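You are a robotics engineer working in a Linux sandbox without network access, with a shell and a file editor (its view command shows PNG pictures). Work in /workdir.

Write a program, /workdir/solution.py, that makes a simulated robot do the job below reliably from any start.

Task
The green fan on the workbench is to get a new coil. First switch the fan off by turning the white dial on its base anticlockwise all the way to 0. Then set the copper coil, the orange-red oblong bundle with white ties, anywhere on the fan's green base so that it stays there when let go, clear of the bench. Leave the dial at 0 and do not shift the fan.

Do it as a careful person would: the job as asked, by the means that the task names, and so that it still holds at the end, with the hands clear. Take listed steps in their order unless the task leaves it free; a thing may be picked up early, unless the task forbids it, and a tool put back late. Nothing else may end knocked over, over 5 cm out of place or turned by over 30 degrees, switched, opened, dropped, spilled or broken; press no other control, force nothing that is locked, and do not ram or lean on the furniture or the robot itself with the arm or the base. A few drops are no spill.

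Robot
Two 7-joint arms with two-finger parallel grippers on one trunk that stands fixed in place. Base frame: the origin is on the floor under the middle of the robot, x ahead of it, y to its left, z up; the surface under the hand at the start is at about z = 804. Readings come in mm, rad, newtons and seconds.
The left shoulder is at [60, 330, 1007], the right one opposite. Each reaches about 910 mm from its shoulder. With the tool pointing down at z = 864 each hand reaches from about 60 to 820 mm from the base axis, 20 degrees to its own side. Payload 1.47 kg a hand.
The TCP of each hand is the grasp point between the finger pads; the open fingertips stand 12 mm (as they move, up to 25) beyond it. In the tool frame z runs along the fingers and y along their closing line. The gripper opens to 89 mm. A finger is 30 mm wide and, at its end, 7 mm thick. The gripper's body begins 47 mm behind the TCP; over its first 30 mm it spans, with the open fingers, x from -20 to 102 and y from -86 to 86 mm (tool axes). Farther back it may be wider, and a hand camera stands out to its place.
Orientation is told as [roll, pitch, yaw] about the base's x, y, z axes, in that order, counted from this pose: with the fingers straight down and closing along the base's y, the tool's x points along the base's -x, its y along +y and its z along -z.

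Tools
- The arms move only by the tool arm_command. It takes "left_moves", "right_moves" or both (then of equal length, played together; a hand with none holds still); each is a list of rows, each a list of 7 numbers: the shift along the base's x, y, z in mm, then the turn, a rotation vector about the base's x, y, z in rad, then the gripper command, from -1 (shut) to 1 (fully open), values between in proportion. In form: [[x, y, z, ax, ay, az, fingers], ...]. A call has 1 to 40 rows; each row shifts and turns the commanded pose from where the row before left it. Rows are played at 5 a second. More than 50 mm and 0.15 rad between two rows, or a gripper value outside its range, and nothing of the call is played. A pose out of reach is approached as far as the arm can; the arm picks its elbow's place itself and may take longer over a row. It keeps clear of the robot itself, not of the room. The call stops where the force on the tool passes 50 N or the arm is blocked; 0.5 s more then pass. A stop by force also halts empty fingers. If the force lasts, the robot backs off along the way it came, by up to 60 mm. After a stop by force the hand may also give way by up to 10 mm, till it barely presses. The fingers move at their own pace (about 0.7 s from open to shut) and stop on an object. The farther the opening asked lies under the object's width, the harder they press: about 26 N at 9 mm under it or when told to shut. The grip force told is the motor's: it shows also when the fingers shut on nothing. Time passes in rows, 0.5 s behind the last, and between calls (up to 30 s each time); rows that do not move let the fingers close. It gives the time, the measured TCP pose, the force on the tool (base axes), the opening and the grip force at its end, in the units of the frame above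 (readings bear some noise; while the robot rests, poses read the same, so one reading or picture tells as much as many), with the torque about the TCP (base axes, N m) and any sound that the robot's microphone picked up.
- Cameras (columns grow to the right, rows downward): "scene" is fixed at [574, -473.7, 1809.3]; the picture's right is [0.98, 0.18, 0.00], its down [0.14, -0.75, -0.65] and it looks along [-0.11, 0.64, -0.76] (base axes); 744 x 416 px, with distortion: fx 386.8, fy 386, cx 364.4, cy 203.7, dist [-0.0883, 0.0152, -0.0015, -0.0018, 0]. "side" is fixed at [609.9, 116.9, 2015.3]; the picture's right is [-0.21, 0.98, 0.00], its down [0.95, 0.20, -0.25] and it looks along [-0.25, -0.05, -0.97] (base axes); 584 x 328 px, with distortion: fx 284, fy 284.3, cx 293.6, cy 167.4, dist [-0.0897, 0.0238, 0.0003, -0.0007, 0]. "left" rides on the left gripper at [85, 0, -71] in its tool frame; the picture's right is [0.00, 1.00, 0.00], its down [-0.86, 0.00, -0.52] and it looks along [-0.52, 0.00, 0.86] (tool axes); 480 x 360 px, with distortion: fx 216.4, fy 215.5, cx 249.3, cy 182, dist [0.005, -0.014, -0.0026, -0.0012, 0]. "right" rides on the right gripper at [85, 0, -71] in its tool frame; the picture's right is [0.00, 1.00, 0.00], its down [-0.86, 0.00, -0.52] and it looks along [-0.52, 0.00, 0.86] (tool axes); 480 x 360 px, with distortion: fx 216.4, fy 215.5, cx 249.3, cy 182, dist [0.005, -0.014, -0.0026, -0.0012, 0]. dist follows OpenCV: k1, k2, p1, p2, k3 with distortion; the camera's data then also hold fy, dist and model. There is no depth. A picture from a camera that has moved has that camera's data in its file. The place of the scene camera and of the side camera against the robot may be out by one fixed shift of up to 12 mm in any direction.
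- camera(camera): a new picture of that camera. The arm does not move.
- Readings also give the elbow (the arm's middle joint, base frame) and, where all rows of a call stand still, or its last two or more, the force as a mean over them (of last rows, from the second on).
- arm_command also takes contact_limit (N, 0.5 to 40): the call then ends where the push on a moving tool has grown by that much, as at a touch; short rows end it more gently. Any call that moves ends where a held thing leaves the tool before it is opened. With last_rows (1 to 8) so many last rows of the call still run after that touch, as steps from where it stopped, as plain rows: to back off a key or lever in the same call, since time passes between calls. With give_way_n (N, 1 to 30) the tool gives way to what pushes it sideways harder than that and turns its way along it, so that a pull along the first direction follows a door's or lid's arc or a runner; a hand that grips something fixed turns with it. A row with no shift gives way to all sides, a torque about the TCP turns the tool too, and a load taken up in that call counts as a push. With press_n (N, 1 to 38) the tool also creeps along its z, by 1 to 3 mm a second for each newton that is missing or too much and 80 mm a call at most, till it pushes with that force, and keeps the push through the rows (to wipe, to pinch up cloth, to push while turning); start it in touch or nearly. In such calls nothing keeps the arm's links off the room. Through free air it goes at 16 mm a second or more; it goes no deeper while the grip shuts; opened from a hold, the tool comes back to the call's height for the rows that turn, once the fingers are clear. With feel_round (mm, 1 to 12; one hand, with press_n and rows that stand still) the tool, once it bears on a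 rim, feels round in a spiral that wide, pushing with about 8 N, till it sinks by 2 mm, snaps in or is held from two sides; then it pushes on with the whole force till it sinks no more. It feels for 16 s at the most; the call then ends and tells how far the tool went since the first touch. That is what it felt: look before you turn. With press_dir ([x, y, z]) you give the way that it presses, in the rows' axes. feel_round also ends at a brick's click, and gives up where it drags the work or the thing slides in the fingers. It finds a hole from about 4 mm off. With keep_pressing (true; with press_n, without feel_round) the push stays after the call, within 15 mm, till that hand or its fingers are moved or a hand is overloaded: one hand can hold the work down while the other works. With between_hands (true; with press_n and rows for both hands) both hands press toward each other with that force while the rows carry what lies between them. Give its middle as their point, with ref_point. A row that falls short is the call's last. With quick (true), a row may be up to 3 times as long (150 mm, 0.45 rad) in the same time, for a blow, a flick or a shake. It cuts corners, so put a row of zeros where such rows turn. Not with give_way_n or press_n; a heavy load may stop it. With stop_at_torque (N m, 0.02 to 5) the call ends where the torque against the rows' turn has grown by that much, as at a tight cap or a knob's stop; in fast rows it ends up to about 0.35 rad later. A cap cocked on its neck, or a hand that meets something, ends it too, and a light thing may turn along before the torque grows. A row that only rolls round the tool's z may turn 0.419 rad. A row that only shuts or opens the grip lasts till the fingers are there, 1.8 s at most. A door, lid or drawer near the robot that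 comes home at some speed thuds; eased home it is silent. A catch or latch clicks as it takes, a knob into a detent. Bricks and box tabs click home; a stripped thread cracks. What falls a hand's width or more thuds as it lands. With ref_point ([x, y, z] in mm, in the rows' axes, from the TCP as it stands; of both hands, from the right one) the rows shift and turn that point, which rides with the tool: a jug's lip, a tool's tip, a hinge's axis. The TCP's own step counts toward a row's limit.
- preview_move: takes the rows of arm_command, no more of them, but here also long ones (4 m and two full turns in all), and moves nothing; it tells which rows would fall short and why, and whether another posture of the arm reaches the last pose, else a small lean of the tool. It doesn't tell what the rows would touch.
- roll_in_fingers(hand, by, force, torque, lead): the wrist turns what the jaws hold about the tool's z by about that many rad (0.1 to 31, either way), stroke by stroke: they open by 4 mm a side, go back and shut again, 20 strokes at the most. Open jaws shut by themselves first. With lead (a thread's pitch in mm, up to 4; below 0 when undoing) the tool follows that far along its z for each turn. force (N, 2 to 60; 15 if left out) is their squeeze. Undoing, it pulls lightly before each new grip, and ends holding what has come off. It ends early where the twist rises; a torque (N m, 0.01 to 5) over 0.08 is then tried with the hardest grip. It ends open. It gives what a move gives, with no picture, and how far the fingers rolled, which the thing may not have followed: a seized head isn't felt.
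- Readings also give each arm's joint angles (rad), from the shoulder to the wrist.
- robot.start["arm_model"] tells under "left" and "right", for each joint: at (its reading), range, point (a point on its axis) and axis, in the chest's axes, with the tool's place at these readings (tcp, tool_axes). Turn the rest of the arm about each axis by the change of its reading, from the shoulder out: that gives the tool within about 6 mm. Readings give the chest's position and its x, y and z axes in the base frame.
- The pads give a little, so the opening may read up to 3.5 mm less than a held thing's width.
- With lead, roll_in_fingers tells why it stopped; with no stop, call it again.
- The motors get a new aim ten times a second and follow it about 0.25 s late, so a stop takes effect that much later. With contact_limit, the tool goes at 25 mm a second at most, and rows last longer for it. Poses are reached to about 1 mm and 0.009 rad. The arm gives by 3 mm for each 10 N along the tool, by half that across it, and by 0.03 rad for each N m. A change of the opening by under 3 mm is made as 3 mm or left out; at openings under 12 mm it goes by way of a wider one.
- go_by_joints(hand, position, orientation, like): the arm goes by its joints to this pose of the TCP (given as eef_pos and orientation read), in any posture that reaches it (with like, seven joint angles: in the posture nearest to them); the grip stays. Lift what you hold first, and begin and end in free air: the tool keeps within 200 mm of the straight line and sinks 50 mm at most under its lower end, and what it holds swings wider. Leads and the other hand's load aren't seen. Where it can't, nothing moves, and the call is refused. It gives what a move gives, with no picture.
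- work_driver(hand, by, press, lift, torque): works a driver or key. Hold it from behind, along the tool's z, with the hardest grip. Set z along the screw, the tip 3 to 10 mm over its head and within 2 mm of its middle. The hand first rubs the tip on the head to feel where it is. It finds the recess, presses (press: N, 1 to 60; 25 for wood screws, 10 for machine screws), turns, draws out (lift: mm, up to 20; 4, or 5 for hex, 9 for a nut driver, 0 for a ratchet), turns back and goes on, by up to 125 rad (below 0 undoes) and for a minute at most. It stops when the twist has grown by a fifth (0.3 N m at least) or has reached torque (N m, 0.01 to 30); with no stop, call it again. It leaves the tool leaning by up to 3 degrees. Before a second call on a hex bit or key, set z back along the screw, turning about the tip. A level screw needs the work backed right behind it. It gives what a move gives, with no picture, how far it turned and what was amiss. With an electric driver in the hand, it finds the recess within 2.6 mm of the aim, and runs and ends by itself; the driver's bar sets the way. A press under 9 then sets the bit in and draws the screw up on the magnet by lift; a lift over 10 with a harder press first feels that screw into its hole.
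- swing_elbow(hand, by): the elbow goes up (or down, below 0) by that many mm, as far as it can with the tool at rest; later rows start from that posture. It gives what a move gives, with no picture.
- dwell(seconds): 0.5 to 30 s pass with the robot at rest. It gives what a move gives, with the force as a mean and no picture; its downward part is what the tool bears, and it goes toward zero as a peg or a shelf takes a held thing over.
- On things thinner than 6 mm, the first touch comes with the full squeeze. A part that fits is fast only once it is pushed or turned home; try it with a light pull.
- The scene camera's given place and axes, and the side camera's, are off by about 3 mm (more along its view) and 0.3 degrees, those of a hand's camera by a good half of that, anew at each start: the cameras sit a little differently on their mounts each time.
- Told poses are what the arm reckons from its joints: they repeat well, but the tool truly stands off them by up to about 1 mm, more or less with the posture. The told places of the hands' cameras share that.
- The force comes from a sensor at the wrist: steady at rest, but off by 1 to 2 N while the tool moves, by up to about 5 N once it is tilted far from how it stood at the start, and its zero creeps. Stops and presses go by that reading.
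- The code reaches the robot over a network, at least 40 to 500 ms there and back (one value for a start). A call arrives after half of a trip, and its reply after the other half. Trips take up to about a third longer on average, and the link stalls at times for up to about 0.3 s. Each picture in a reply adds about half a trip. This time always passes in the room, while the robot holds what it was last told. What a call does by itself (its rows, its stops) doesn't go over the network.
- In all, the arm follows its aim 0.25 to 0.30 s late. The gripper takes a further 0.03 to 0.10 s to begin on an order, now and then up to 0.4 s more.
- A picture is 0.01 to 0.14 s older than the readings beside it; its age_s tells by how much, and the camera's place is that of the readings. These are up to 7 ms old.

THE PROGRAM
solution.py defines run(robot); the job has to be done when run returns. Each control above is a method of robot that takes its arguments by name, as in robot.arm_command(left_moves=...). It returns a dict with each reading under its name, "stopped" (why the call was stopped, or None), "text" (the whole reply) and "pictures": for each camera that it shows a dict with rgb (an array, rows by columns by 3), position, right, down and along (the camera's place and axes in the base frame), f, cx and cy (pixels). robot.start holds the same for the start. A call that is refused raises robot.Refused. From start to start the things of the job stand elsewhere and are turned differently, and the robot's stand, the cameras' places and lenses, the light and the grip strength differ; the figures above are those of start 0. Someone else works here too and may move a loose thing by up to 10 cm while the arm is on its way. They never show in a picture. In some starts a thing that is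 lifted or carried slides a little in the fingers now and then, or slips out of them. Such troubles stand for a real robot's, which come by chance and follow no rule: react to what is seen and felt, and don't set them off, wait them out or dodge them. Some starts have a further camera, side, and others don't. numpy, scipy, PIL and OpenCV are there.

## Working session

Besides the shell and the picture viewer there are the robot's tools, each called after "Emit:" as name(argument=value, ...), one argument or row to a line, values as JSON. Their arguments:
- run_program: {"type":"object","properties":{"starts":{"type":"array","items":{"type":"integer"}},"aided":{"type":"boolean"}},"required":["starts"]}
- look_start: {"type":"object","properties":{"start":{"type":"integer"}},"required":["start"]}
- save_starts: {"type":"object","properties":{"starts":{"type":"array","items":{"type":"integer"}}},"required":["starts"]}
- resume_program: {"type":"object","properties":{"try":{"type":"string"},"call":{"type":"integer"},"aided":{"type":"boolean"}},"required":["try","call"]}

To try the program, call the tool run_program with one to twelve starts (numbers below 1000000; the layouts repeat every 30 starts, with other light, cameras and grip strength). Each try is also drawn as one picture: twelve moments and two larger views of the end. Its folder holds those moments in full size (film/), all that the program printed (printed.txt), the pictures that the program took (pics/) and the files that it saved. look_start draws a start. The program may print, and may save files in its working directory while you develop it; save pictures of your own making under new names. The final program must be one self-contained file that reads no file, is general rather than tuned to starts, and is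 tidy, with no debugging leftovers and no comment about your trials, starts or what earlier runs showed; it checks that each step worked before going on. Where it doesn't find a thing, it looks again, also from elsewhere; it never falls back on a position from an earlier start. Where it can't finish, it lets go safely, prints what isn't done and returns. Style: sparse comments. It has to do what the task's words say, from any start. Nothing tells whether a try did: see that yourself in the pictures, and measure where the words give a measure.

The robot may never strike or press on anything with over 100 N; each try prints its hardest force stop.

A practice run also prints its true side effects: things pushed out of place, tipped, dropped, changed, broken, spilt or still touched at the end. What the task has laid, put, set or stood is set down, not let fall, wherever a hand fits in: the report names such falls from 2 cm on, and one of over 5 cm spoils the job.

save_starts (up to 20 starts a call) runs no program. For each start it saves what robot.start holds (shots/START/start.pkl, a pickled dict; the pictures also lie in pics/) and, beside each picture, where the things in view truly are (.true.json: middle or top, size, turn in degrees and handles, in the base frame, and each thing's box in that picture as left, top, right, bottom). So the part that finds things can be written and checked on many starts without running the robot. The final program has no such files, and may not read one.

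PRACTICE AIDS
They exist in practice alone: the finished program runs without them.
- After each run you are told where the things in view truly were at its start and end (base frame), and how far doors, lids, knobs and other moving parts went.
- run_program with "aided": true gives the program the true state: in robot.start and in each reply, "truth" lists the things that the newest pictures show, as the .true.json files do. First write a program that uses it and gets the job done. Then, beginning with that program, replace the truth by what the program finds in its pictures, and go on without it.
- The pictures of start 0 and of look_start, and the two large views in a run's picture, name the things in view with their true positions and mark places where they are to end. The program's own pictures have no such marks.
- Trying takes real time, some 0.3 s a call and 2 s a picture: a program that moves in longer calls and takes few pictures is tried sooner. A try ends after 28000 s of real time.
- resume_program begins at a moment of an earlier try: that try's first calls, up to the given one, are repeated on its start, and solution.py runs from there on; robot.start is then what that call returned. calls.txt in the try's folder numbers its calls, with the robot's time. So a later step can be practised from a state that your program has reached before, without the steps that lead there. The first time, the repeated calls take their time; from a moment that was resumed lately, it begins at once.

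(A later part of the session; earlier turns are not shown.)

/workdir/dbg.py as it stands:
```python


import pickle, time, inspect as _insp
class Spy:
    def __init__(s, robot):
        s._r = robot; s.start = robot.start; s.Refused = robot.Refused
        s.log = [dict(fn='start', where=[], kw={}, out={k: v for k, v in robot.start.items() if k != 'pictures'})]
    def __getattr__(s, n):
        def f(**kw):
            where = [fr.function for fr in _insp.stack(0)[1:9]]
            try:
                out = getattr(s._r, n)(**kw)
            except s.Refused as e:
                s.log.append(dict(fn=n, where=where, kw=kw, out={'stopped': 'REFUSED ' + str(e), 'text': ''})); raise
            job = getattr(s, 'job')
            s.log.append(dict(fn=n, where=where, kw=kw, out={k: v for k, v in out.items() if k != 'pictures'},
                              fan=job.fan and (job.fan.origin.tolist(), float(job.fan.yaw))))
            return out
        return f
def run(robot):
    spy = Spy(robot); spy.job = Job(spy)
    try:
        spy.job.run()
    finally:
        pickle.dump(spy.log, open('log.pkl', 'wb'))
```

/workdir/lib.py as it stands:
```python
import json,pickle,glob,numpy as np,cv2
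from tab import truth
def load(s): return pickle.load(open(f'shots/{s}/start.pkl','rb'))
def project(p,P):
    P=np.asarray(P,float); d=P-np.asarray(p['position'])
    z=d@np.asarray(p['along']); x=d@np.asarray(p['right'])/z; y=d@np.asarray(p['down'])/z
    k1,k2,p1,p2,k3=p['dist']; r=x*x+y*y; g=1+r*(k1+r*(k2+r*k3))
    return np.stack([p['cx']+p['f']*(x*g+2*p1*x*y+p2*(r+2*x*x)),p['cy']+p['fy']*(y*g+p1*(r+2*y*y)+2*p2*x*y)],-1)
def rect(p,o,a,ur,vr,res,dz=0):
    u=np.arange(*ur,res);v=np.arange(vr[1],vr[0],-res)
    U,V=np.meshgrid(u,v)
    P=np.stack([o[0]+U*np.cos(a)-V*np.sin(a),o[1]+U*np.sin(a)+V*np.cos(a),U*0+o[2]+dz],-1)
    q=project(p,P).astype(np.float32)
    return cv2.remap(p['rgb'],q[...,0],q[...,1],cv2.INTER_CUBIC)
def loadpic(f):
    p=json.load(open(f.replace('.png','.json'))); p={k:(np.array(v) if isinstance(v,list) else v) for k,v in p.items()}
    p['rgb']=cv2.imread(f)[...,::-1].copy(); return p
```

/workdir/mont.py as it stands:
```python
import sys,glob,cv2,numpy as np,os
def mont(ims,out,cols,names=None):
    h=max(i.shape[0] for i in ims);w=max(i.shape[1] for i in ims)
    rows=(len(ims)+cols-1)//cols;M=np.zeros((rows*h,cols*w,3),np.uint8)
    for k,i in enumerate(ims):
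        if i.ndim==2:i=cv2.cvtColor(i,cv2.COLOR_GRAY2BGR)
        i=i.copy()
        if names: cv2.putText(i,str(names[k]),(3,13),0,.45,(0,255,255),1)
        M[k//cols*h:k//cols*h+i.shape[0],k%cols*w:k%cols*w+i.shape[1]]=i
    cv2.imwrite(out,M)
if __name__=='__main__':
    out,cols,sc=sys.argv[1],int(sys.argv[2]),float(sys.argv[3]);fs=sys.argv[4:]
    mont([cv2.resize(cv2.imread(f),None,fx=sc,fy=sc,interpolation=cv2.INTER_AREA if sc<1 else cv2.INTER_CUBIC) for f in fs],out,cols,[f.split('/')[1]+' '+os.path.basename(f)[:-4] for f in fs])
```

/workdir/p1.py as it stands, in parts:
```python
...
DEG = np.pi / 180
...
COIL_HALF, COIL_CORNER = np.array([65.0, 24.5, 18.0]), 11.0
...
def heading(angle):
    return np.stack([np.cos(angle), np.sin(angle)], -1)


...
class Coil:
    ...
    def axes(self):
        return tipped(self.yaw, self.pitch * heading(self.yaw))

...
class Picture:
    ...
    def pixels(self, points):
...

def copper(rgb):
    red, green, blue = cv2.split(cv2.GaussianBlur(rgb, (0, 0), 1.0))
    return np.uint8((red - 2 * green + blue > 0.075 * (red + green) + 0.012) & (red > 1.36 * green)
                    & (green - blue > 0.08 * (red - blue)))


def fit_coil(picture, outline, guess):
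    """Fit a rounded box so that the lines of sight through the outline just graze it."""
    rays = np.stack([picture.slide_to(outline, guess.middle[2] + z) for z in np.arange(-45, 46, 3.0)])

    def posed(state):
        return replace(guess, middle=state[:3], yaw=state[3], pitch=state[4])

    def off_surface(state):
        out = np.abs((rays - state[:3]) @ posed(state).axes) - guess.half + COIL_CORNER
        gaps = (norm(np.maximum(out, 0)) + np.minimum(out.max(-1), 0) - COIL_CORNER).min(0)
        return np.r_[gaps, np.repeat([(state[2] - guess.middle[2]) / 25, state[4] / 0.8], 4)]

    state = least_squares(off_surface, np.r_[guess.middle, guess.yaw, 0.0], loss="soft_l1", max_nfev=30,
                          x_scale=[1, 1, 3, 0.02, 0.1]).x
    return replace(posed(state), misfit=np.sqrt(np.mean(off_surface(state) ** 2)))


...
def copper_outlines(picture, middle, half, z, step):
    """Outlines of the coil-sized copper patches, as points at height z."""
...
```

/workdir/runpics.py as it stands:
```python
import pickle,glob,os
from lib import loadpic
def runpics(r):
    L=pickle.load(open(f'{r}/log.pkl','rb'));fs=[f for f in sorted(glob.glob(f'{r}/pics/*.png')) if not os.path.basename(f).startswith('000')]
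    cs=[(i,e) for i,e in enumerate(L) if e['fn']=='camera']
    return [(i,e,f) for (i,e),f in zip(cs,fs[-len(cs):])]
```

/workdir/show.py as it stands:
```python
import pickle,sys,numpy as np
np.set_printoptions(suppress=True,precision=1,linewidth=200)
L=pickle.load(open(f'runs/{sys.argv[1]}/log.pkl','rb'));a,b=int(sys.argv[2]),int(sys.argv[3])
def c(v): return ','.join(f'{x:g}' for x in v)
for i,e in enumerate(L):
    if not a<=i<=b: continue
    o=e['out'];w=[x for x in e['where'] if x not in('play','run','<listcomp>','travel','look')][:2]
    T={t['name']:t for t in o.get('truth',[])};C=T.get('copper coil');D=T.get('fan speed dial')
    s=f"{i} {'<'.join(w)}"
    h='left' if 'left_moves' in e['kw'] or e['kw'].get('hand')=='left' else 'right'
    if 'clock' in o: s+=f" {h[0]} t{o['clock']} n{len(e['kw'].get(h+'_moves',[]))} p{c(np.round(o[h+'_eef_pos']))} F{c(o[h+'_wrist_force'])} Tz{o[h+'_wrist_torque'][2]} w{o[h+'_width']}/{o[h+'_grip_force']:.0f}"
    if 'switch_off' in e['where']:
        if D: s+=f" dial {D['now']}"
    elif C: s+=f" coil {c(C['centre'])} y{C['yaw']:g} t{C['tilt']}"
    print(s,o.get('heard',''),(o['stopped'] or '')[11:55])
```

Emit:
run_program(
  starts=[13,16,29,12,15,18],
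  aided=true,
)

```text
start 13: the program ran to its end; ended at 112 s after 54 calls; force stops 0; side effects: none; picture: runs/012_start13/film.png
truly, at the start (base frame, mm): fan speed dial middle [628.0, 16.0, 870.0], turned to 80.0 degrees (shut 0.0, open 120.0); copper coil middle [412.0, -194.0, 821.0], turned -105.0 degrees; floor fan middle [682.0, 60.0, 1003.0], turned 104.0 degrees
truly, at the end (base frame, mm): fan speed dial middle [628.0, 16.0, 870.0], turned to 0.0 degrees (shut 0.0, open 120.0); copper coil middle [678.0, 64.0, 879.0], turned -118.0 degrees; floor fan middle [682.0, 60.0, 1003.0], turned 104.0 degrees
truly, parts that move: fan speed dial turns from 0 (shut) to 120 (open) degrees: 80 at the start, 0 to 80 on the way, 0 at the end; left bench drawer slides from 0 (shut) to 320 (open) mm: 0 at the start, 0 to 0 on the way, 0 at the end; fan rotor turns from 0 (shut) to 360 (open) degrees: 121739 at the start, 121739 to 326080 on the way, 326080 at the end; fan head turns from 0 (shut) to -24 (open) degrees: -0.2 at the start, -0.2 to -0.2 on the way, -0.2 at the end
The dial is at 0.
The coil lies on the fan's base.

start 16: the program ran to its end; ended at 123 s after 56 calls; force stops 0; side effects: none; picture: runs/012_start16/film.png
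truly, at the start (base frame, mm): fan speed dial middle [545.0, 119.0, 859.0], turned to 80.0 degrees (shut 0.0, open 120.0); copper coil middle [432.0, -200.0, 810.0], turned 61.0 degrees; floor fan middle [606.0, 152.0, 992.0], turned 93.0 degrees; fan rotor middle [707.0, 149.0, 1328.0], turned to 44887.0 degrees (shut 0.0, open 360.0)
truly, at the end (base frame, mm): fan speed dial middle [545.0, 119.0, 859.0], turned to 0.0 degrees (shut 0.0, open 120.0); copper coil middle [606.0, 154.0, 868.0], turned 61.0 degrees; floor fan middle [606.0, 152.0, 992.0], turned 93.0 degrees
truly, parts that move: fan speed dial turns from 0 (shut) to 120 (open) degrees: 80 at the start, 0 to 80 on the way, 0 at the end; fan rotor turns from 0 (shut) to 360 (open) degrees: 44887 at the start, 44887 to 307498 on the way, 307498 at the end; left bench drawer slides from 0 (shut) to 320 (open) mm: 0 at the start, 0 to 0 on the way, 0 at the end; fan head turns from 0 (shut) to -24 (open) degrees: -0.2 at the start, -0.2 to -0.2 on the way, -0.2 at the end
The dial is at 0.
The coil lies on the fan's base.

start 29: the program ran to its end; ended at 142 s after 81 calls; force stops 0; side effects: none; picture: runs/012_start29/film.png
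truly, at the start (base frame, mm): fan speed dial middle [612.0, 81.0, 868.0], turned to 80.0 degrees (shut 0.0, open 120.0); copper coil middle [347.0, -117.0, 819.0], turned 59.0 degrees; floor fan middle [673.0, 114.0, 1001.0], turned 94.0 degrees
truly, at the end (base frame, mm): fan speed dial middle [612.0, 81.0, 868.0], turned to 0.0 degrees (shut 0.0, open 120.0); copper coil middle [670.0, 119.0, 877.0], turned -178.0 degrees; floor fan middle [673.0, 114.0, 1001.0], turned 94.0 degrees
truly, parts that move: fan speed dial turns from 0 (shut) to 120 (open) degrees: 80 at the start, 0 to 80 on the way, 0 at the end; left bench drawer slides from 0 (shut) to 320 (open) mm: 0 at the start, 0 to 0 on the way, 0 at the end; fan rotor turns from 0 (shut) to 360 (open) degrees: 94298.8 at the start, 94298.8 to 274306 on the way, 274306 at the end; fan head turns from 0 (shut) to -24 (open) degrees: -0.2 at the start, -0.2 to -0.2 on the way, -0.2 at the end; middle bench drawer slides from 0 (shut) to 320 (open) mm: 0 at the start, 0 to 0 on the way, 0 at the end
The dial is at 0.
The coil lies on the fan's base.

start 12: the program ran to its end; ended at 138 s after 81 calls; force stops 0; side effects: none; picture: runs/012_start12/film.png
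truly, at the start (base frame, mm): fan speed dial middle [450.0, 113.0, 865.0], turned to 80.0 degrees (shut 0.0, open 120.0); copper coil middle [423.0, -186.0, 816.0], turned -49.0 degrees; floor fan middle [497.0, 164.0, 998.0], turned 112.0 degrees; fan rotor middle [594.0, 193.0, 1333.0], turned to 45549.1 degrees (shut 0.0, open 360.0); fan head middle [614.0, 262.0, 1301.0], turned to -0.2 degrees (shut 0.0, open -24.0)
truly, at the end (base frame, mm): fan speed dial middle [450.0, 113.0, 865.0], turned to 0.0 degrees (shut 0.0, open 120.0); copper coil middle [488.0, 167.0, 874.0], turned -110.0 degrees; floor fan middle [497.0, 164.0, 998.0], turned 112.0 degrees; fan head middle [614.0, 262.0, 1301.0], turned to -0.2 degrees (shut 0.0, open -24.0); fan rotor middle [594.0, 193.0, 1333.0], turned to 258597.8 degrees (shut 0.0, open 360.0)
truly, parts that move: fan speed dial turns from 0 (shut) to 120 (open) degrees: 80 at the start, 0 to 80 on the way, 0 at the end; fan rotor turns from 0 (shut) to 360 (open) degrees: 45549.1 at the start, 45549.1 to 258598 on the way, 258598 at the end; fan head turns from 0 (shut) to -24 (open) degrees: -0.2 at the start, -0.2 to -0.2 on the way, -0.2 at the end; left bench drawer slides from 0 (shut) to 320 (open) mm: 0 at the start, 0 to 0 on the way, 0 at the end; middle bench drawer slides from 0 (shut) to 320 (open) mm: 0 at the start, 0 to 0 on the way, 0 at the end
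The dial is at 0.
The coil lies on the fan's base.

start 15: the program ran to its end; ended at 146 s after 83 calls; force stops 0; side effects: none; picture: runs/012_start15/film.png
truly, at the start (base frame, mm): fan speed dial middle [656.0, 109.0, 870.0], turned to 80.0 degrees (shut 0.0, open 120.0); copper coil middle [570.0, -103.0, 821.0], turned -101.0 degrees; floor fan middle [713.0, 150.0, 1003.0], turned 101.0 degrees
truly, at the end (base frame, mm): fan speed dial middle [656.0, 109.0, 870.0], turned to 0.0 degrees (shut 0.0, open 120.0); copper coil middle [707.0, 152.0, 879.0], turned -121.0 degrees; floor fan middle [713.0, 150.0, 1003.0], turned 101.0 degrees
truly, parts that move: fan speed dial turns from 0 (shut) to 120 (open) degrees: 80 at the start, -0 to 80 on the way, 0 at the end; left bench drawer slides from 0 (shut) to 320 (open) mm: 0 at the start, 0 to 0 on the way, 0 at the end; fan rotor turns from 0 (shut) to 360 (open) degrees: 89304 at the start, 89304 to 268557 on the way, 268557 at the end; fan head turns from 0 (shut) to -24 (open) degrees: -0.2 at the start, -0.2 to -0.2 on the way, -0.2 at the end
The dial is at 0.
The coil lies on the fan's base.

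start 18: the program ran to its end; ended at 95 s after 55 calls; force stops 0; side effects: none; picture: runs/012_start18/film.png
truly, at the start (base frame, mm): fan speed dial middle [466.0, 202.0, 860.0], turned to 80.0 degrees (shut 0.0, open 120.0); copper coil middle [445.0, -113.0, 811.0], turned -180.0 degrees; floor fan middle [517.0, 250.0, 993.0], turned 109.0 degrees; fan rotor middle [615.0, 274.0, 1328.0], turned to 45428.8 degrees (shut 0.0, open 360.0); fan head middle [640.0, 341.0, 1296.0], turned to -0.2 degrees (shut 0.0, open -24.0)
truly, at the end (base frame, mm): fan speed dial middle [466.0, 202.0, 860.0], turned to 0.0 degrees (shut 0.0, open 120.0); copper coil middle [511.0, 253.0, 869.0], turned 77.0 degrees; floor fan middle [517.0, 250.0, 993.0], turned 109.0 degrees; fan rotor middle [615.0, 274.0, 1328.0], turned to 268268.6 degrees (shut 0.0, open 360.0); fan head middle [640.0, 341.0, 1296.0], turned to -0.2 degrees (shut 0.0, open -24.0)
truly, parts that move: fan speed dial turns from 0 (shut) to 120 (open) degrees: 80 at the start, 0 to 80 on the way, 0 at the end; fan rotor turns from 0 (shut) to 360 (open) degrees: 45428.8 at the start, 45428.8 to 268269 on the way, 268269 at the end; fan head turns from 0 (shut) to -24 (open) degrees: -0.2 at the start, -0.2 to -0.2 on the way, -0.2 at the end; left bench drawer slides from 0 (shut) to 320 (open) mm: 0 at the start, 0 to 0 on the way, 0 at the end
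The dial is at 0.
The coil lies on the fan's base.
```

```bash
cd /workdir && python3 audit.py '012*'
```

```text
012_start12 n82 t138 Fmax 3.2@43 |l Tz-0.07 err[ 0.9 -0.3  0.5] d-0.0 |r Fz-3.0 rel[0. 0. 0.] tilt0>0 at[-254.1 -164.8  -40.5] |l Fz-1.8 rel[0. 0. 0.] tilt0>0 at[65.4  6.2 17.5]
012_start13 n55 t112 Fmax 3.0@41 |l Tz-0.04 err[-0.2  0.9  0. ] d-0.0 |r Fz-2.0 rel[0. 0. 0.] tilt0>0 at[68.8  1.1 18. ]
012_start15 n84 t146 Fmax 3.0@69 |l Tz-0.1 err[ 0.5 -0.8 -0.4] d-0.0 |r Fz-1.8 rel[ 0.  0. -1.] tilt0>0 at[-203.3 -106.   -40.6] |l Fz-1.6 rel[ 0.  0. -1.] tilt0>0 at[66.8  2.3 17.4]
012_start16 n57 t123 Fmax 3.1@41 |l Tz-0.04 err[ 0.1  0.3 -0.7] d-0.0 |r Fz-1.9 rel[ 0.  0. -1.] tilt0>0 at[70.1 -1.7 17.7]
012_start18 n56 t95 Fmax 3.1@41 |l Tz-0.06 err[-0.7  1.3 -1. ] d-0.0 |r Fz-1.9 rel[0. 0. 0.] tilt0>0 at[67.5  1.1 19. ]
012_start29 n82 t142 Fmax 6.9@66 |l Tz-0.04 err[ 0.8  0.8 -0. ] d-0.0 |r Fz-1.0 rel[  3. -18. -37.] tilt38>0 at[ 41.9 -50.5  18. ] |r Fz-1.5 rel[0. 0. 0.] tilt0>0 at[68.2  1.4 18. ]
```

```bash
cd /workdir && python3 show.py 012_start29 31 78 | grep -v "search<" | cut -c1-160; python3 - <<'E'
from runpics import *
from mont import mont
import cv2
P=[(i,f) for i,e,f in runpics('runs/012_start29') if 33<i<70 and (e['kw']['camera']=='right' and 'search' not in e['where'])]
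mont([cv2.resize(cv2.imread(f),None,fx=.7,fy=.7,interpolation=cv2.INTER_AREA) for i,f in P][:8],'v/a.png',4,[i for i,f in P])
L=pickle.load(open('runs/012_start29/log.pkl','rb'))
for i in range(38,47):
    o=L[i]['out'];print(i,o.get('right_wrist_torque'),o.get('right_orientation'),(o.get('stopped') or '')[:200])
E
```

```text
31 can_move<hover_over coil 347,-117,819 y59 t0  
32 move<hover_over r t61.0 n34 p297,-95,898 F-0.2,-0.5,-0.1 Tz0.04 w88.8/0 coil 347,-117,819 y59 t0  
33 move<hover_over r t62.0 n1 p299,-94,897 F0,-0.2,-0.2 Tz0.01 w88.8/0 coil 347,-117,819 y59 t0  
34 measure_coil<reach_round_coil coil 347,-117,819 y59 t0  
35 can_move<hover_over coil 347,-117,819 y59 t0  
36 move<hover_over r t63.9 n2 p303,-88,898 F0,-0.3,0 Tz0.02 w88.8/0 coil 347,-117,819 y59 t0  
37 measure_coil<reach_round_coil coil 347,-117,819 y59 t0  
38 grip<reach_round_coil r t65.9 n2 p303,-88,897 F0,-0.3,0.1 Tz0.02 w66.0/0 coil 347,-117,819 y59 t0  
39 feel<reach_round_coil r t71.2 n21 p343,-111,832 F-0.2,-0.1,0.1 Tz0.01 w66.0/0 coil 347,-117,819 y59 t0  
40 reach_round_coil<seat_coil coil 347,-117,819 y59 t0  
41 grip<lift_coil r t73.1 n2 p343,-112,833 F0.4,-0.1,0.7 Tz-0.01 w48.0/28 coil 348,-115,819 y60 t0  
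42 move<lift_coil r t74.5 n3 p343,-112,860 F-0.2,-0.2,-3 Tz0.01 w48.0/28 coil 348,-115,847 y60 t0  
43 lift_coil<seat_coil coil 348,-115,847 y60 t0  
44 move<lay_coil r t82.1 n32 p672,108,924 F-0.4,-0.2,-2.7 Tz-0.02 w48.0/28 coil 672,77,919 y-178 t38  
45 feel<lay_coil r t84.0 n19 p672,109,919 F-0.2,0,-1.8 Tz0.01 w48.0/28 coil 672,79,914 y-178 t38  row 6 (right hand): the force on the tool ch
46 feel<lay_coil r t86.8 n40 p671,109,919 F-0.1,0.2,-1 Tz0.0 w48.0/27 coil 672,79,914 y-178 t38  row 10 (right hand): the force on the tool c
47 grip<lay_coil r t88.2 n2 p671,109,919 F0,0.2,0.3 Tz0.01 w60.4/0 coil 675,61,877 y-174 t0  
48 move<lay_coil r t90.1 n6 p674,68,976 F0.1,-0.1,0.4 Tz0.02 w60.4/0 coil 675,61,877 y-174 t0  
49 grip<lay_coil r t91.7 n2 p673,68,976 F-0.1,0.2,0.2 Tz0.0 w88.4/0 coil 675,61,877 y-174 t0  
50 move<overlook_fan r t97.3 n24 p510,62,990 F-0.4,0,-0.4 Tz0.0 w88.4/0 coil 675,61,877 y-174 t0  
51 measure_fan<inspect coil 675,61,877 y-174 t0  
52 measure_coil<inspect coil 675,61,877 y-174 t0  
57 can_move<hover_over coil 675,61,877 y-174 t0  
58 move<hover_over r t105.0 n21 p688,5,950 F-0.4,0.1,0.3 Tz-0.02 w88.4/0 coil 675,61,877 y-174 t0  
59 measure_coil<reach_round_coil coil 675,61,877 y-174 t0  
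60 can_move<hover_over coil 675,61,877 y-174 t0  
61 move<hover_over r t106.7 n1 p679,7,950 F0.1,0.1,0.2 Tz0.03 w88.4/0 coil 675,61,877 y-174 t0  
62 measure_coil<reach_round_coil coil 675,61,877 y-174 t0  
63 grip<reach_round_coil r t108.5 n2 p679,7,950 F-0.3,0.2,0.3 Tz-0.01 w60.4/0 coil 675,61,877 y-174 t0  
64 feel<reach_round_coil r t113.4 n21 p676,52,885 F0.2,-1.7,3.6 Tz0.08 w60.8/0 coil 675,61,877 y-174 t0  
65 reach_round_coil<seat_coil coil 675,61,877 y-174 t0  
66 grip<lift_coil r t115.7 n2 p676,52,887 F-1,-2.9,6.2 Tz-0.03 w48.0/28 coil 675,60,877 y-173 t0  
67 move<lift_coil r t117.1 n3 p675,52,911 F-0.1,0.3,-2.9 Tz0.0 w48.0/28 coil 674,61,901 y-174 t0  
68 lift_coil<seat_coil coil 674,61,901 y-174 t0  
69 move<lay_coil r t119.4 n5 p671,110,928 F0,0,-2.6 Tz0.01 w48.0/27 coil 670,118,919 y-178 t0  
70 feel<lay_coil r t124.2 n21 p671,110,887 F0.2,0.5,-1.5 Tz0.01 w48.0/28 coil 670,119,877 y-178 t0  row 20 (right hand): the force on the tool c
71 grip<lay_coil r t125.5 n2 p670,109,887 F-0.1,0.2,0.3 Tz0.01 w60.4/0 coil 670,119,877 y-178 t0  
72 move<lay_coil r t127.5 n6 p672,70,945 F0,0.4,-0.1 Tz0.02 w60.4/0 coil 670,119,877 y-178 t0  
73 grip<lay_coil r t129.1 n2 p672,70,945 F0,0.2,0.2 Tz0.01 w88.4/0 coil 670,119,877 y-178 t0  
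74 move<overlook_fan r t134.8 n24 p512,60,988 F-0.2,-0.1,0 Tz0.0 w88.4/0 coil 670,119,877 y-178 t0  
75 measure_fan<inspect coil 670,119,877 y-178 t0  
76 measure_coil<inspect coil 670,119,877 y-178 t0  
38 [0.03, -0.02, 0.02] [-0.007, 0.607, 2.599] 
39 [0.01, -0.03, 0.01] [0.002, 0.614, 2.603] 
40 None None 
41 [0.04, 0.17, -0.01] [0.005, 0.611, 2.604] 
42 [0.02, -0.03, 0.01] [0.002, 0.613, 2.602] 
43 None None 
44 [0.07, -0.05, -0.02] [0.002, 0.609, -1.534] 
45 [0.03, 0.01, 0.01] [0.001, 0.613, -1.535] stopped in row 6 (right hand): the force on the tool changed by as much as was asked; the commanded pose now lies on the row's line, as far along as the tool got
46 [0.03, 0.02, 0.0] [0.002, 0.613, -1.53] stopped in row 10 (right hand): the force on the tool changed by as much as was asked; the commanded pose now lies on the row's line, as far along as the tool got
```

View /workdir/v/a.png

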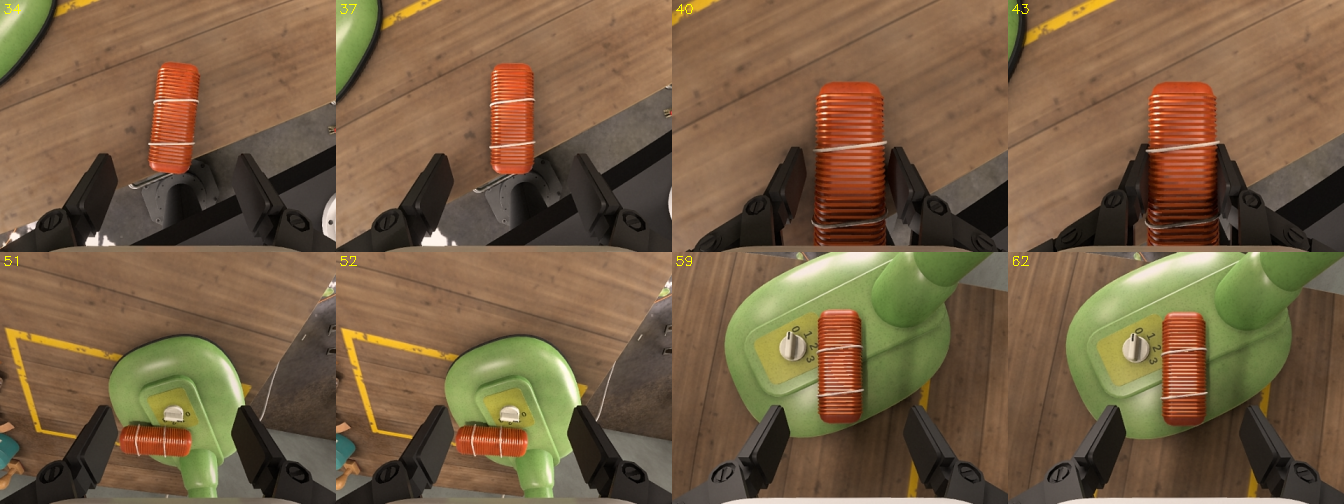

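```bash
cd /workdir && sed -n 38,46p runs/012_start29/calls.txt | cut -c1-120; python3 - <<'E'
import pickle,numpy as np
L=pickle.load(open('runs/012_start29/log.pkl','rb'))
print(L[44]['out']['text'][-500:])
rows=L[44]['kw']['right_moves']
p=np.array(L[42]['out']['right_eef_pos'])+np.cumsum(np.array(rows)[:,:3],0)
print(np.round(p[1::2]).tolist())
open('solution.py','w').write('''
ROWS=%r
def run(robot):
    for i in range(0,len(ROWS),2):
        o=robot.arm_command(right_moves=ROWS[i:i+2])
        c=[t for t in o['truth'] if t['name']=='copper coil']
        print(i+2,[round(x) for x in o['right_eef_pos']],o['right_wrist_force'],c and (c[0]['centre'],c[0]['tilt']))
'''%rows)
E
```

```text
38 65.9 s arm_command
39 71.2 s arm_command
40 71.4 s camera
41 73.1 s arm_command
42 74.5 s arm_command
43 74.7 s camera
44 82.1 s arm_command
45 84.0 s arm_command
46 86.8 s arm_command
 [-22.9, 369.0, 1290.0]
right_eef_pos: [671.5, 107.7, 924.0]
right_orientation: [0.002, 0.609, -1.534]
right_wrist_force: [-0.4, -0.2, -2.7]
right_wrist_torque: [0.07, -0.05, -0.02]
right_width: 48.0
right_grip_force: 27.6
right_joint angles: [-2.4, -0.962, 2.587, 0.953, 1.091, 1.23, -1.51]
right_elbow: [275.1, -171.1, 1138.1]
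right joints allow a turn about the tool's z of: [4.538, -1.571]
chest position: [0.3, -0.3, 1006.9]
chest axes: [[1.0, 0.0, -0.0001], [0.0, 1.0, 0.0], [0.0001, 0.0, 1.0]]
[[364.0, -97.0, 867.0], [385.0, -83.0, 867.0], [407.0, -69.0, 867.0], [428.0, -55.0, 867.0], [444.0, -44.0, 885.0], [459.0, -33.0, 903.0], [481.0, -19.0, 913.0], [502.0, -5.0, 918.0], [523.0, 10.0, 922.0], [544.0, 24.0, 924.0], [565.0, 38.0, 925.0], [586.0, 53.0, 925.0], [607.0, 67.0, 925.0], [629.0, 81.0, 925.0], [650.0, 95.0, 925.0], [671.0, 110.0, 925.0]]
```

View /workdir/runs/012_start29/film.png

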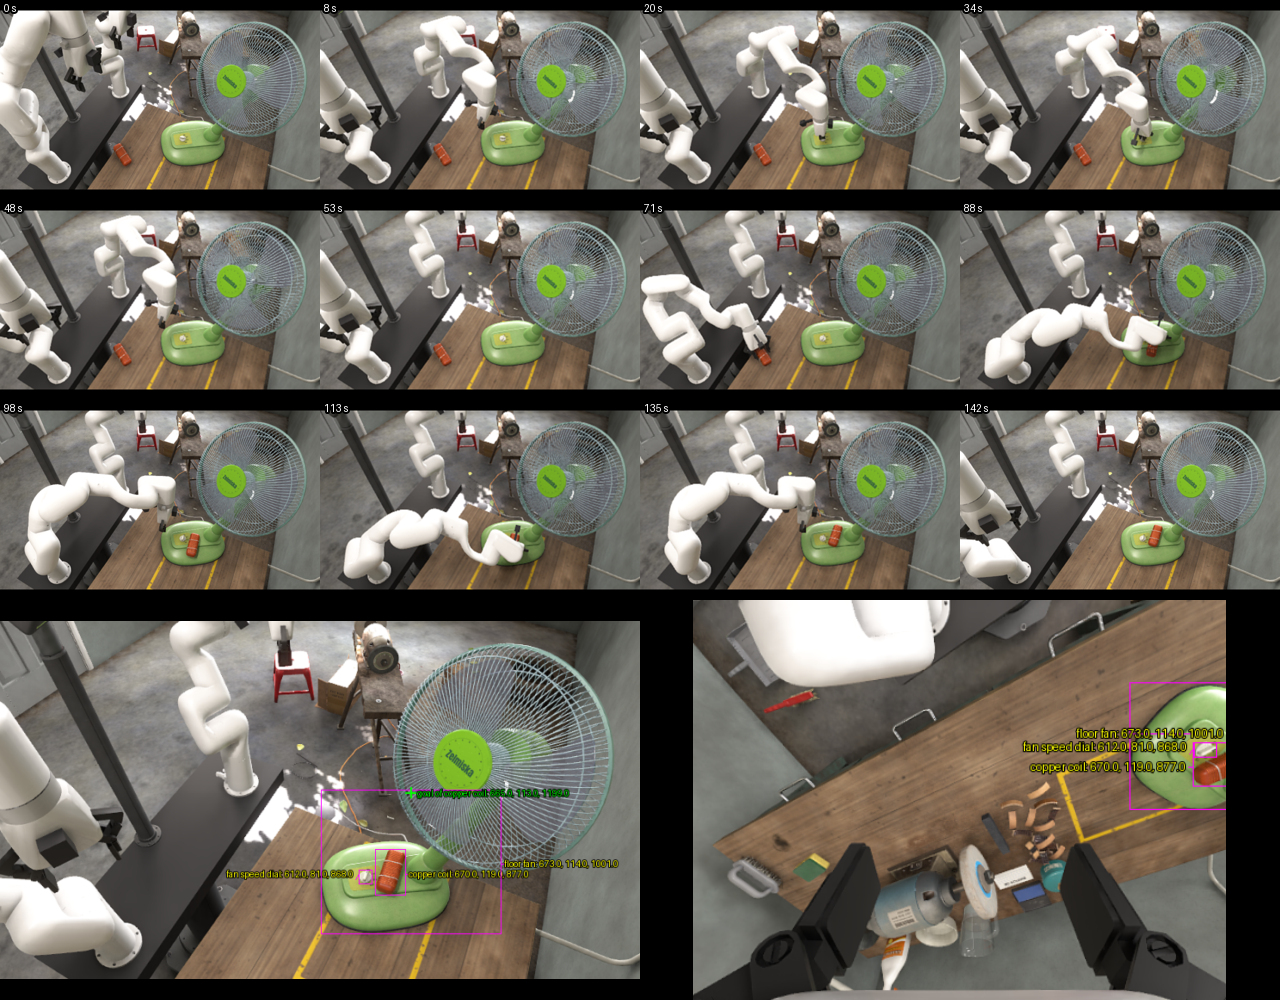

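Emit:
resume_program(
  try="012_start29",
  call=43,
  aided=true,
)

```text
start 29: the program ran to its end; ended at 94 s after 16 calls; force stops 0; side effects: coil is still touched; picture: runs/013_start29/film.png
truly, at the start (base frame, mm): fan speed dial middle [612.0, 81.0, 868.0], turned to 80.0 degrees (shut 0.0, open 120.0); copper coil middle [347.0, -117.0, 819.0], turned 59.0 degrees; floor fan middle [673.0, 114.0, 1001.0], turned 94.0 degrees
truly, at the end (base frame, mm): fan speed dial middle [612.0, 81.0, 868.0], turned to 0.0 degrees (shut 0.0, open 120.0); copper coil middle [672.0, 78.0, 921.0], turned -178.0 degrees; floor fan middle [673.0, 114.0, 1001.0], turned 94.0 degrees; left bench drawer middle [443.0, -56.0, 666.0], slid to 0.0 (shut 0.0, open 320.0); clutch lining middle [653.0, -273.0, 809.0], turned -33.0 degrees; fan head middle [816.0, 170.0, 1304.0], turned to -0.2 degrees (shut 0.0, open -24.0); clutch lining middle [602.0, -280.0, 811.0], turned -101.0 degrees; clutch lining middle [560.0, -283.0, 808.0], turned -81.0 degrees; fan rotor middle [775.0, 112.0, 1336.0], turned to 274306.1 degrees (shut 0.0, open 360.0); clutch lining middle [678.0, -312.0, 811.0], turned -90.0 degrees
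truly, parts that move: fan speed dial turns from 0 (shut) to 120 (open) degrees: 80 at the start, 0 to 80 on the way, 0 at the end; left bench drawer slides from 0 (shut) to 320 (open) mm: 0 at the start, 0 to 0 on the way, 0 at the end; fan rotor turns from 0 (shut) to 360 (open) degrees: 94298.8 at the start, 94298.8 to 274306 on the way, 274306 at the end; fan head turns from 0 (shut) to -24 (open) degrees: -0.2 at the start, -0.2 to -0.2 on the way, -0.2 at the end; middle bench drawer slides from 0 (shut) to 320 (open) mm: 0 at the start, 0 to 0 on the way, 0 at the end
2 [364, -98, 867] [0.0, 0.0, -3.1] ([369.0, -100.0, 853.0], 4)
4 [385, -82, 867] [-0.1, 0.0, -2.9] ([390.0, -85.0, 853.0], 8)
6 [407, -69, 868] [0.0, -0.2, -2.9] ([410.0, -71.0, 853.0], 11)
8 [428, -54, 868] [0.3, -0.1, -2.3] ([431.0, -55.0, 854.0], 14)
10 [444, -45, 886] [-0.1, -0.3, -2.9] ([446.0, -46.0, 871.0], 15)
12 [459, -34, 904] [-0.2, -0.2, -2.3] ([462.0, -35.0, 889.0], 17)
14 [480, -19, 914] [0.0, 0.1, -2.6] ([482.0, -19.0, 899.0], 17)
16 [502, -5, 918] [-0.2, 0.4, -3.3] ([503.0, -4.0, 899.0], 17)
18 [523, 10, 922] [0.1, 0.0, -2.7] ([524.0, 11.0, 903.0], 17)
20 [544, 23, 924] [0.0, 0.0, -2.7] ([545.0, 25.0, 905.0], 16)
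22 [562, 29, 927] [-17.8, -16.3, 7.2] ([560.0, 28.0, 910.0], 21)
24 [587, 43, 934] [-12.3, -15.1, 12.2] ([578.0, 28.0, 927.0], 40)
26 [611, 53, 937] [-10.5, -19.4, 15.5] ([602.0, 29.0, 936.0], 46)
28 [631, 79, 939] [-1.5, -2.8, 13.0] ([625.0, 49.0, 938.0], 45)
30 [651, 94, 926] [0.2, 0.2, -1.9] ([648.0, 63.0, 923.0], 41)
32 [671, 109, 925] [-0.3, 0.2, -2.6] ([672.0, 78.0, 921.0], 38)
```

```bash
cd /workdir && python3 - <<'E'
import pickle,numpy as np
L=pickle.load(open('runs/012_start29/log.pkl','rb'))
rows=L[44]['kw']['right_moves']
open('solution.py','w').write('''
import pickle
ROWS=%r
def run(robot):
    out=[]
    for i in range(0,20,2):
        o=robot.arm_command(right_moves=ROWS[i:i+2])
        c=robot.camera(camera='right')
        out.append((c['pictures']['right'],[t for t in c['truth'] if t['name']=='copper coil'][0],o['right_wrist_torque']))
    pickle.dump(out,open('tilt.pkl','wb'))
'''%rows)
E
```

```text
(no output)
```

Emit:
resume_program(
  try="012_start29",
  call=43,
  aided=true,
)

```text
start 29: the program ran to its end; ended at 90 s after 20 calls; force stops 0; side effects: coil is still touched; picture: runs/014_start29/film.png
truly, at the start (base frame, mm): fan speed dial middle [612.0, 81.0, 868.0], turned to 80.0 degrees (shut 0.0, open 120.0); copper coil middle [347.0, -117.0, 819.0], turned 59.0 degrees; floor fan middle [673.0, 114.0, 1001.0], turned 94.0 degrees
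truly, at the end (base frame, mm): fan speed dial middle [612.0, 81.0, 868.0], turned to 0.0 degrees (shut 0.0, open 120.0); copper coil middle [545.0, 25.0, 909.0], turned 135.0 degrees; floor fan middle [673.0, 114.0, 1001.0], turned 94.0 degrees; left bench drawer middle [443.0, -56.0, 666.0], slid to 0.0 (shut 0.0, open 320.0); clutch lining middle [560.0, -283.0, 808.0], turned -81.0 degrees; clutch lining middle [602.0, -280.0, 811.0], turned -101.0 degrees; clutch lining middle [653.0, -273.0, 809.0], turned -33.0 degrees; clutch lining middle [678.0, -312.0, 811.0], turned -90.0 degrees; clutch lining middle [633.0, -337.0, 808.0], turned -38.0 degrees; clutch lining middle [558.0, -363.0, 811.0], turned -113.0 degrees; clutch lining middle [735.0, -330.0, 814.0], turned -82.0 degrees; clutch lining middle [717.0, -339.0, 812.0], turned -137.0 degrees; clutch lining middle [755.0, -332.0, 815.0], turned -98.0 degrees; clutch lining middle [615.0, -386.0, 808.0], turned -23.0 degrees; clutch lining middle [670.0, -379.0, 808.0], turned -123.0 degrees; clutch lining middle [804.0, -316.0, 808.0], turned -62.0 degrees
truly, parts that move: fan speed dial turns from 0 (shut) to 120 (open) degrees: 80 at the start, 0 to 80 on the way, 0 at the end; left bench drawer slides from 0 (shut) to 320 (open) mm: 0 at the start, 0 to 0 on the way, 0 at the end
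```

```bash
cd /workdir && cat p1.py p2.py dbg.py > solution.py; cat > t6.py <<'E'
from p1 import *
import p1
from runpics import *
from mont import mont
np.set_printoptions(suppress=True,precision=1,linewidth=170)
D=[]
for r in sorted(glob.glob('runs/009*')+glob.glob('runs/01[012]*')):
  P=runpics(r);L=pickle.load(open(f'{r}/log.pkl','rb'));k=0
  for i,e,f in P:
    if not ('lift_coil' in e['where'] or ('feel' in L[i-1]['where'] and 'reach_round_coil' in e['where'])): continue
    k+=1
    if k>4: continue
    C={t['name']:t for t in e['out']['truth']}['copper coil']
    D.append((r[5:]+f' {i}',Picture(loadpic(f)),C))
n0=len(D)
for p,C,_ in pickle.load(open('runs/014_start29/tilt.pkl','rb')): D.append(('tilt',Picture(p),C))
def ev(f,show=False):
    E=[]
    for n,p,C in D:
        yaw=C['yaw']*DEG+90*DEG
        if heading(yaw)@p.axes[1][:2]<0: yaw+=np.pi
        g=Coil(np.array(C['centre'],float),yaw,COIL_HALF)
        c=f(p,g)
        E.append(np.r_[(c.middle-C['centre'])@g.axes,c.pitch/DEG+C['tilt'],c.misfit] if c else np.full(5,np.nan))
    E=np.array(E)
    print('nan',np.isnan(E[:,0]).sum(),'mean',np.nanmean(E[:n0],0),'sd',np.nanstd(E[:n0],0),'max',np.nanmax(abs(E[:n0]),0),'tilt',E[n0:,3])
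    return E
if __name__=='__main__':
  ev(track_coil)
  cop=p1.copper
  for ratio in (1.36,1.6,1.8):
    def c2(rgb):
        red, green, blue = cv2.split(cv2.GaussianBlur(rgb, (0, 0), 1.0))
        return cop(rgb)&(red>ratio*green)&(red-green>0.06)
    p1.copper=c2
    def t2(picture,coil):
        ends = [o[picture.pixels(o)[:, 1] < len(picture.rgb)-32] for o in copper_outlines(picture, coil.middle, 140, coil.middle[2], 1.0)]
        fits = [fit_coil(picture, end, coil) for end in ends if len(end) > 12]
        return min(fits, key=lambda fit: fit.misfit, default=None)
    print(ratio);ev(t2)
  mont([np.uint8(D[n0+k][1].rgb[...,::-1]*255) for k in (0,3,9)],'v/a.png',3,[D[n0+k][2]['tilt'] for k in (0,3,9)])
E
python3 t6.py
```

```text
nan 0 mean [-0.8 -0.8 -0.6 -2.2  0.4] sd [1.6 1.7 5.1 5.1 0.1] max [ 6.2  4.1 18.1 22.3  0.6] tilt [-1.4  3.7  2.6  0.1  0.4 -3.4  6.9 -4.1 -9.8 -9.4]
1.36
nan 0 mean [-0.4 -1.   1.6 -3.8  0.8] sd [1.4 1.5 3.8 2.4 0.5] max [ 3.3  3.9 11.1 17.3  2.8] tilt [ 0.1  3.9  0.9  2.9  3.1  1.5  1.4 -1.2 -6.1 -5.9]
1.6
nan 0 mean [-0.4 -1.   0.9 -4.1  0.8] sd [1.4 1.5 4.  2.9 0.5] max [ 3.8  3.9 11.7 19.4  3.2] tilt [-0.1  1.3  1.2  3.4  2.2  2.4  0.7 -0.9 -4.4 -3.8]
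1.8
nan 0 mean [-0.6 -1.  -1.3 -4.5  0.8] sd [1.5 1.5 3.7 2.3 0.4] max [ 3.3  4.  14.9 10.9  4.1] tilt [-2.4  1.7 -1.1  1.1  0.9  1.9  0.3  0.  -3.4 -2.7]
```

View /workdir/v/a.png

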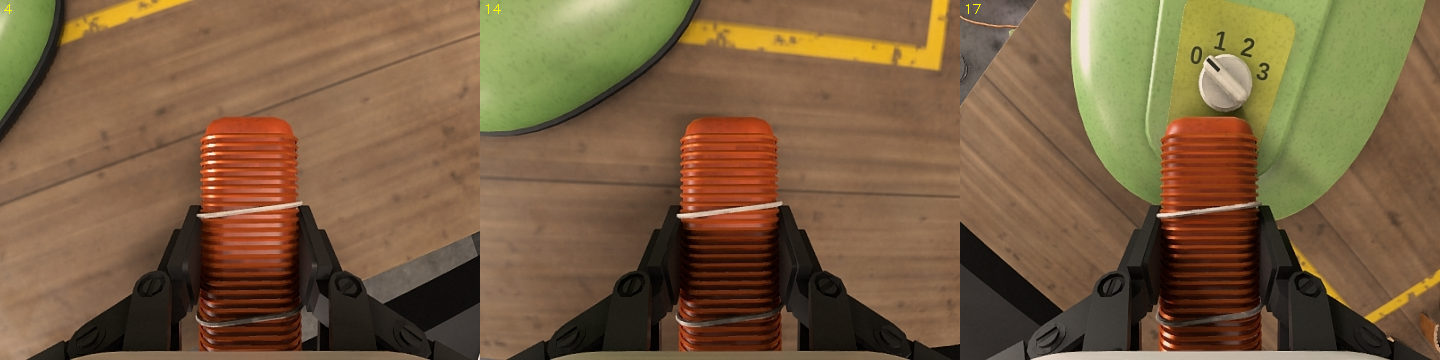

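```bash
cd /workdir && cat > t7.py <<'E'
from t6 import *
cop=p1.copper
def t2(picture,coil):
    ends = [o[picture.pixels(o)[:, 1] < len(picture.rgb)-RW] for o in copper_outlines(picture, coil.middle, 140, coil.middle[2], 1.0)]
    fits = [fit_coil(picture, end, coil) for end in ends if len(end) > 12]
    return min(fits, key=lambda fit: fit.misfit, default=None)
RW=32
for frac,fr2,corner in ((0.6,0,11),(0.7,0,11),(0.6,0.15,11),(0,0.2,11),(0,0.3,11),(0.6,0.15,14),(0.6,0.15,17)):
    def c2(rgb):
        red, green, blue = cv2.split(cv2.GaussianBlur(rgb, (0, 0), 1.0))
        m=cop(rgb);q=(red-green)/(red+green+.02)
        return m&(q>frac*np.median(q[m>0]))&(red-green>fr2*np.median((red-green)[m>0]))
    p1.copper=c2;p1.COIL_CORNER=corner
    print(frac,fr2,corner,end=' ');E=ev(t2);k=np.argsort(-abs(E[:n0,3]-E[:n0,3].mean()))[:3];print('   ',[(D[j][0],round(E[j,3]),round(E[j,4],1).item()) for j in k])
E
python3 t7.py
```

```text
0.6 0 11 nan 0 mean [-0.4 -0.9  2.1 -5.1  1.2] sd [1.4 1.5 3.8 2.5 0.7] max [ 3.8  4.1 11.6 19.4  4.3] tilt [-3.2 -0.4 -2.5 -2.2 -4.8 -2.7 -2.5 -5.8 -7.1 -8.1]
    [('010_start5 38', -19, 2.4), ('011_start22 38', 2, 4.3), ('010_start7 38', 0, 0.9)]
0.7 0 11 nan 0 mean [-0.5 -1.   0.3 -4.7  1.1] sd [1.5 1.5 3.8 2.5 0.6] max [ 4.   3.9 13.3 12.7  3.8] tilt [-2.5 -1.3 -3.4 -2.2 -4.5 -3.3 -3.  -5.2 -5.9 -7.3]
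    [('011_start22 41', 13, 2.6), ('010_start7 38', 1, 0.9), ('011_start22 38', 1, 3.8)]
0.6 0.15 11 nan 0 mean [-0.4 -0.9  2.  -4.9  1.2] sd [1.4 1.5 3.8 2.5 0.7] max [ 3.8  4.1 11.6 19.4  4.3] tilt [-3.2 -0.4 -2.5 -2.2 -4.8 -2.7 -2.5 -5.8 -7.1 -8.1]
    [('010_start5 38', -19, 2.4), ('011_start22 38', 2, 4.3), ('011_start17 57', -10, 0.9)]
0 0.2 11 nan 0 mean [-0.4 -1.   2.2 -4.4  1. ] sd [1.4 1.5 4.  2.7 0.7] max [ 3.3  3.9 11.4 17.3  3.9] tilt [ -0.3  -0.2  -3.   -1.7  -3.3  -3.3  -3.6  -6.1 -11.4 -10.3]
    [('010_start5 38', -17, 2.3), ('009_start20 64', 2, 3.5), ('011_start22 38', 2, 3.9)]
0 0.3 11 nan 0 mean [-0.5 -1.   0.1 -2.2  0.7] sd [1.4 1.6 3.6 1.8 0.3] max [ 3.5  4.2 11.9  4.7  2.4] tilt [ 3.6  5.4  2.5  2.8  2.5  1.3  0.7 -1.3 -5.9 -6.1]
    [('011_start25 49', 3, 0.9), ('012_start29 43', 3, 0.8), ('011_start27 42', 2, 1.3)]
0.6 0.15 14 nan 0 mean [-0.6 -0.9  4.7 -4.1  1.1] sd [1.4 1.5 3.7 2.3 0.7] max [ 3.6  4.1 12.9 16.9  4.4] tilt [-2.2  0.2 -1.6 -1.2 -4.1 -2.2 -2.5 -5.4 -6.9 -7.6]
    [('010_start5 38', -17, 2.3), ('011_start22 41', 3, 3.3), ('010_start7 38', 1, 0.8)]
0.6 0.15 17 nan 0 mean [-0.9 -0.9  7.5 -3.   1.1] sd [1.5 1.5 3.8 2.5 0.6] max [ 4.3  4.  15.6 16.4  4.2] tilt [-1.   0.6 -1.  -0.  -4.1 -1.6 -1.4 -4.3 -5.9 -6.9]
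    [('010_start5 38', -16, 2.4), ('011_start22 38', 6, 4.2), ('011_start22 41', 5, 3.0)]
```

```bash
cd /workdir && cat t1.py; (time python3 t1.py | tail -8) 2>&1 | cut -c1-200; python3 - <<'E'
s=open('p1.py').read()
a=s.index('def copper(rgb)');b=s.index('def fit_coil(')
s=s[:a]+'''def copper(rgb):
    """Mask of the copper colour, without its faint glow on the fingers."""
    red, green, blue = cv2.split(cv2.GaussianBlur(rgb, (0, 0), 1.0))
    mask = ((red - 2 * green + blue > 0.075 * (red + green) + 0.012) & (red > 1.36 * green)
            & (green - blue > 0.08 * (red - blue)))
    if mask.any():
        mask &= red - green > 0.3 * np.median((red - green)[mask])
    return np.uint8(mask)


'''+s[b:]
open('p1.py','w').write(s)
E
python3 t1.py | tail -8 | cut -c1-200
```

```text
from p1 import *
from lib import load,truth,loadpic
import os,time,glob
from types import SimpleNamespace as NS
np.set_printoptions(suppress=True,precision=1,linewidth=170)
S=sorted(map(int,os.listdir('shots')));E=[];C={};SC={}
t=time.time()
for s in S:
    d=load(s);T=truth(s);P={k:Picture(v) for k,v in d['pictures'].items()}
    tf=Fan(np.array(T['fan speed dial']['pivot'])-[0,0,2],(T['floor fan']['yaw']-62.1)*DEG)
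    f=find_fan([P[k] for k in('left','right','scene')],860)
    e=np.r_[f.origin-tf.origin,wrap(f.yaw-tf.yaw)/DEG];E.append(e)
    if abs(e).max()>12: print(s,e)
    for k in P:
        sc,pt=spot_dial(P[k],860);SC.setdefault((k,bool(norm(pt-tf.origin)<40)),[]).append(sc)
        c=find_coil(P[k],tf)
        if c is None: C.setdefault(k+' none',[]).append([s]);continue
        e=np.r_[c.middle-T['copper coil']['centre'],wrap(2*(c.yaw-(T['copper coil']['yaw']+90)*DEG))/2/DEG,c.misfit,c.half[2]];C.setdefault(k,[]).append(e)
        if abs(e[:4]).max()>25: print('coil',s,k,e)
print(np.mean(E,0),np.std(E,0),np.abs(E).max(0),(time.time()-t)/len(S))
for k,v in C.items(): print(k,len(v),np.mean(v,0),np.std(v,0),np.abs(v).max(0))
for k,v in SC.items(): print(k,len(v),np.percentile(v,[0,5,50,100])*100)
right 100 [-1.  -2.2  0.5 -0.2  1.  18.2] [2.1 2.4 1.2 1.5 0.3 1.1] [ 6.4 10.1  7.5  4.2  2.4 24.5]
left 99 [-2.1 -1.   0.3 -0.4  1.1 18. ] [2.5 2.8 0.5 2.5 0.3 0. ] [ 9.2  8.6  1.   6.5  2.1 18. ]
side 100 [-0.7 -0.9  0.3  0.1  1.4 18. ] [5.6 5.6 0.5 1.1 0.7 0. ] [14.4 12.6  1.   3.5  5.2 18. ]
left none 1 [22.] [0.] [22]
('scene', True) 100 [ 49.   76.5  99.3 100. ]
('right', True) 100 [ 27.8  59.2  99.8 100. ]
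('left', True) 100 [ 26.5  62.8 100.  100. ]
('side', True) 100 [ 44.6  53.4  96.7 100. ]

real	0m49.655s
user	0m48.675s
sys	0m1.883s
right 100 [-1.  -2.2  0.5 -0.2  1.  18.2] [2.1 2.4 1.2 1.5 0.3 1.1] [ 6.4 10.1  7.5  4.2  2.4 24.5]
left 99 [-2.1 -1.   0.3 -0.4  1.1 18. ] [2.5 2.8 0.5 2.5 0.3 0. ] [ 9.2  8.6  1.   6.5  2.1 18. ]
side 100 [-0.7 -0.9  0.3  0.1  1.4 18. ] [5.6 5.6 0.5 1.1 0.7 0. ] [14.4 12.6  1.   4.1  5.2 18. ]
left none 1 [22.] [0.] [22]
('scene', True) 100 [ 49.   76.5  99.3 100. ]
('right', True) 100 [ 27.8  59.2  99.8 100. ]
('left', True) 100 [ 26.5  62.8 100.  100. ]
('side', True) 100 [ 44.6  53.4  96.7 100. ]
```

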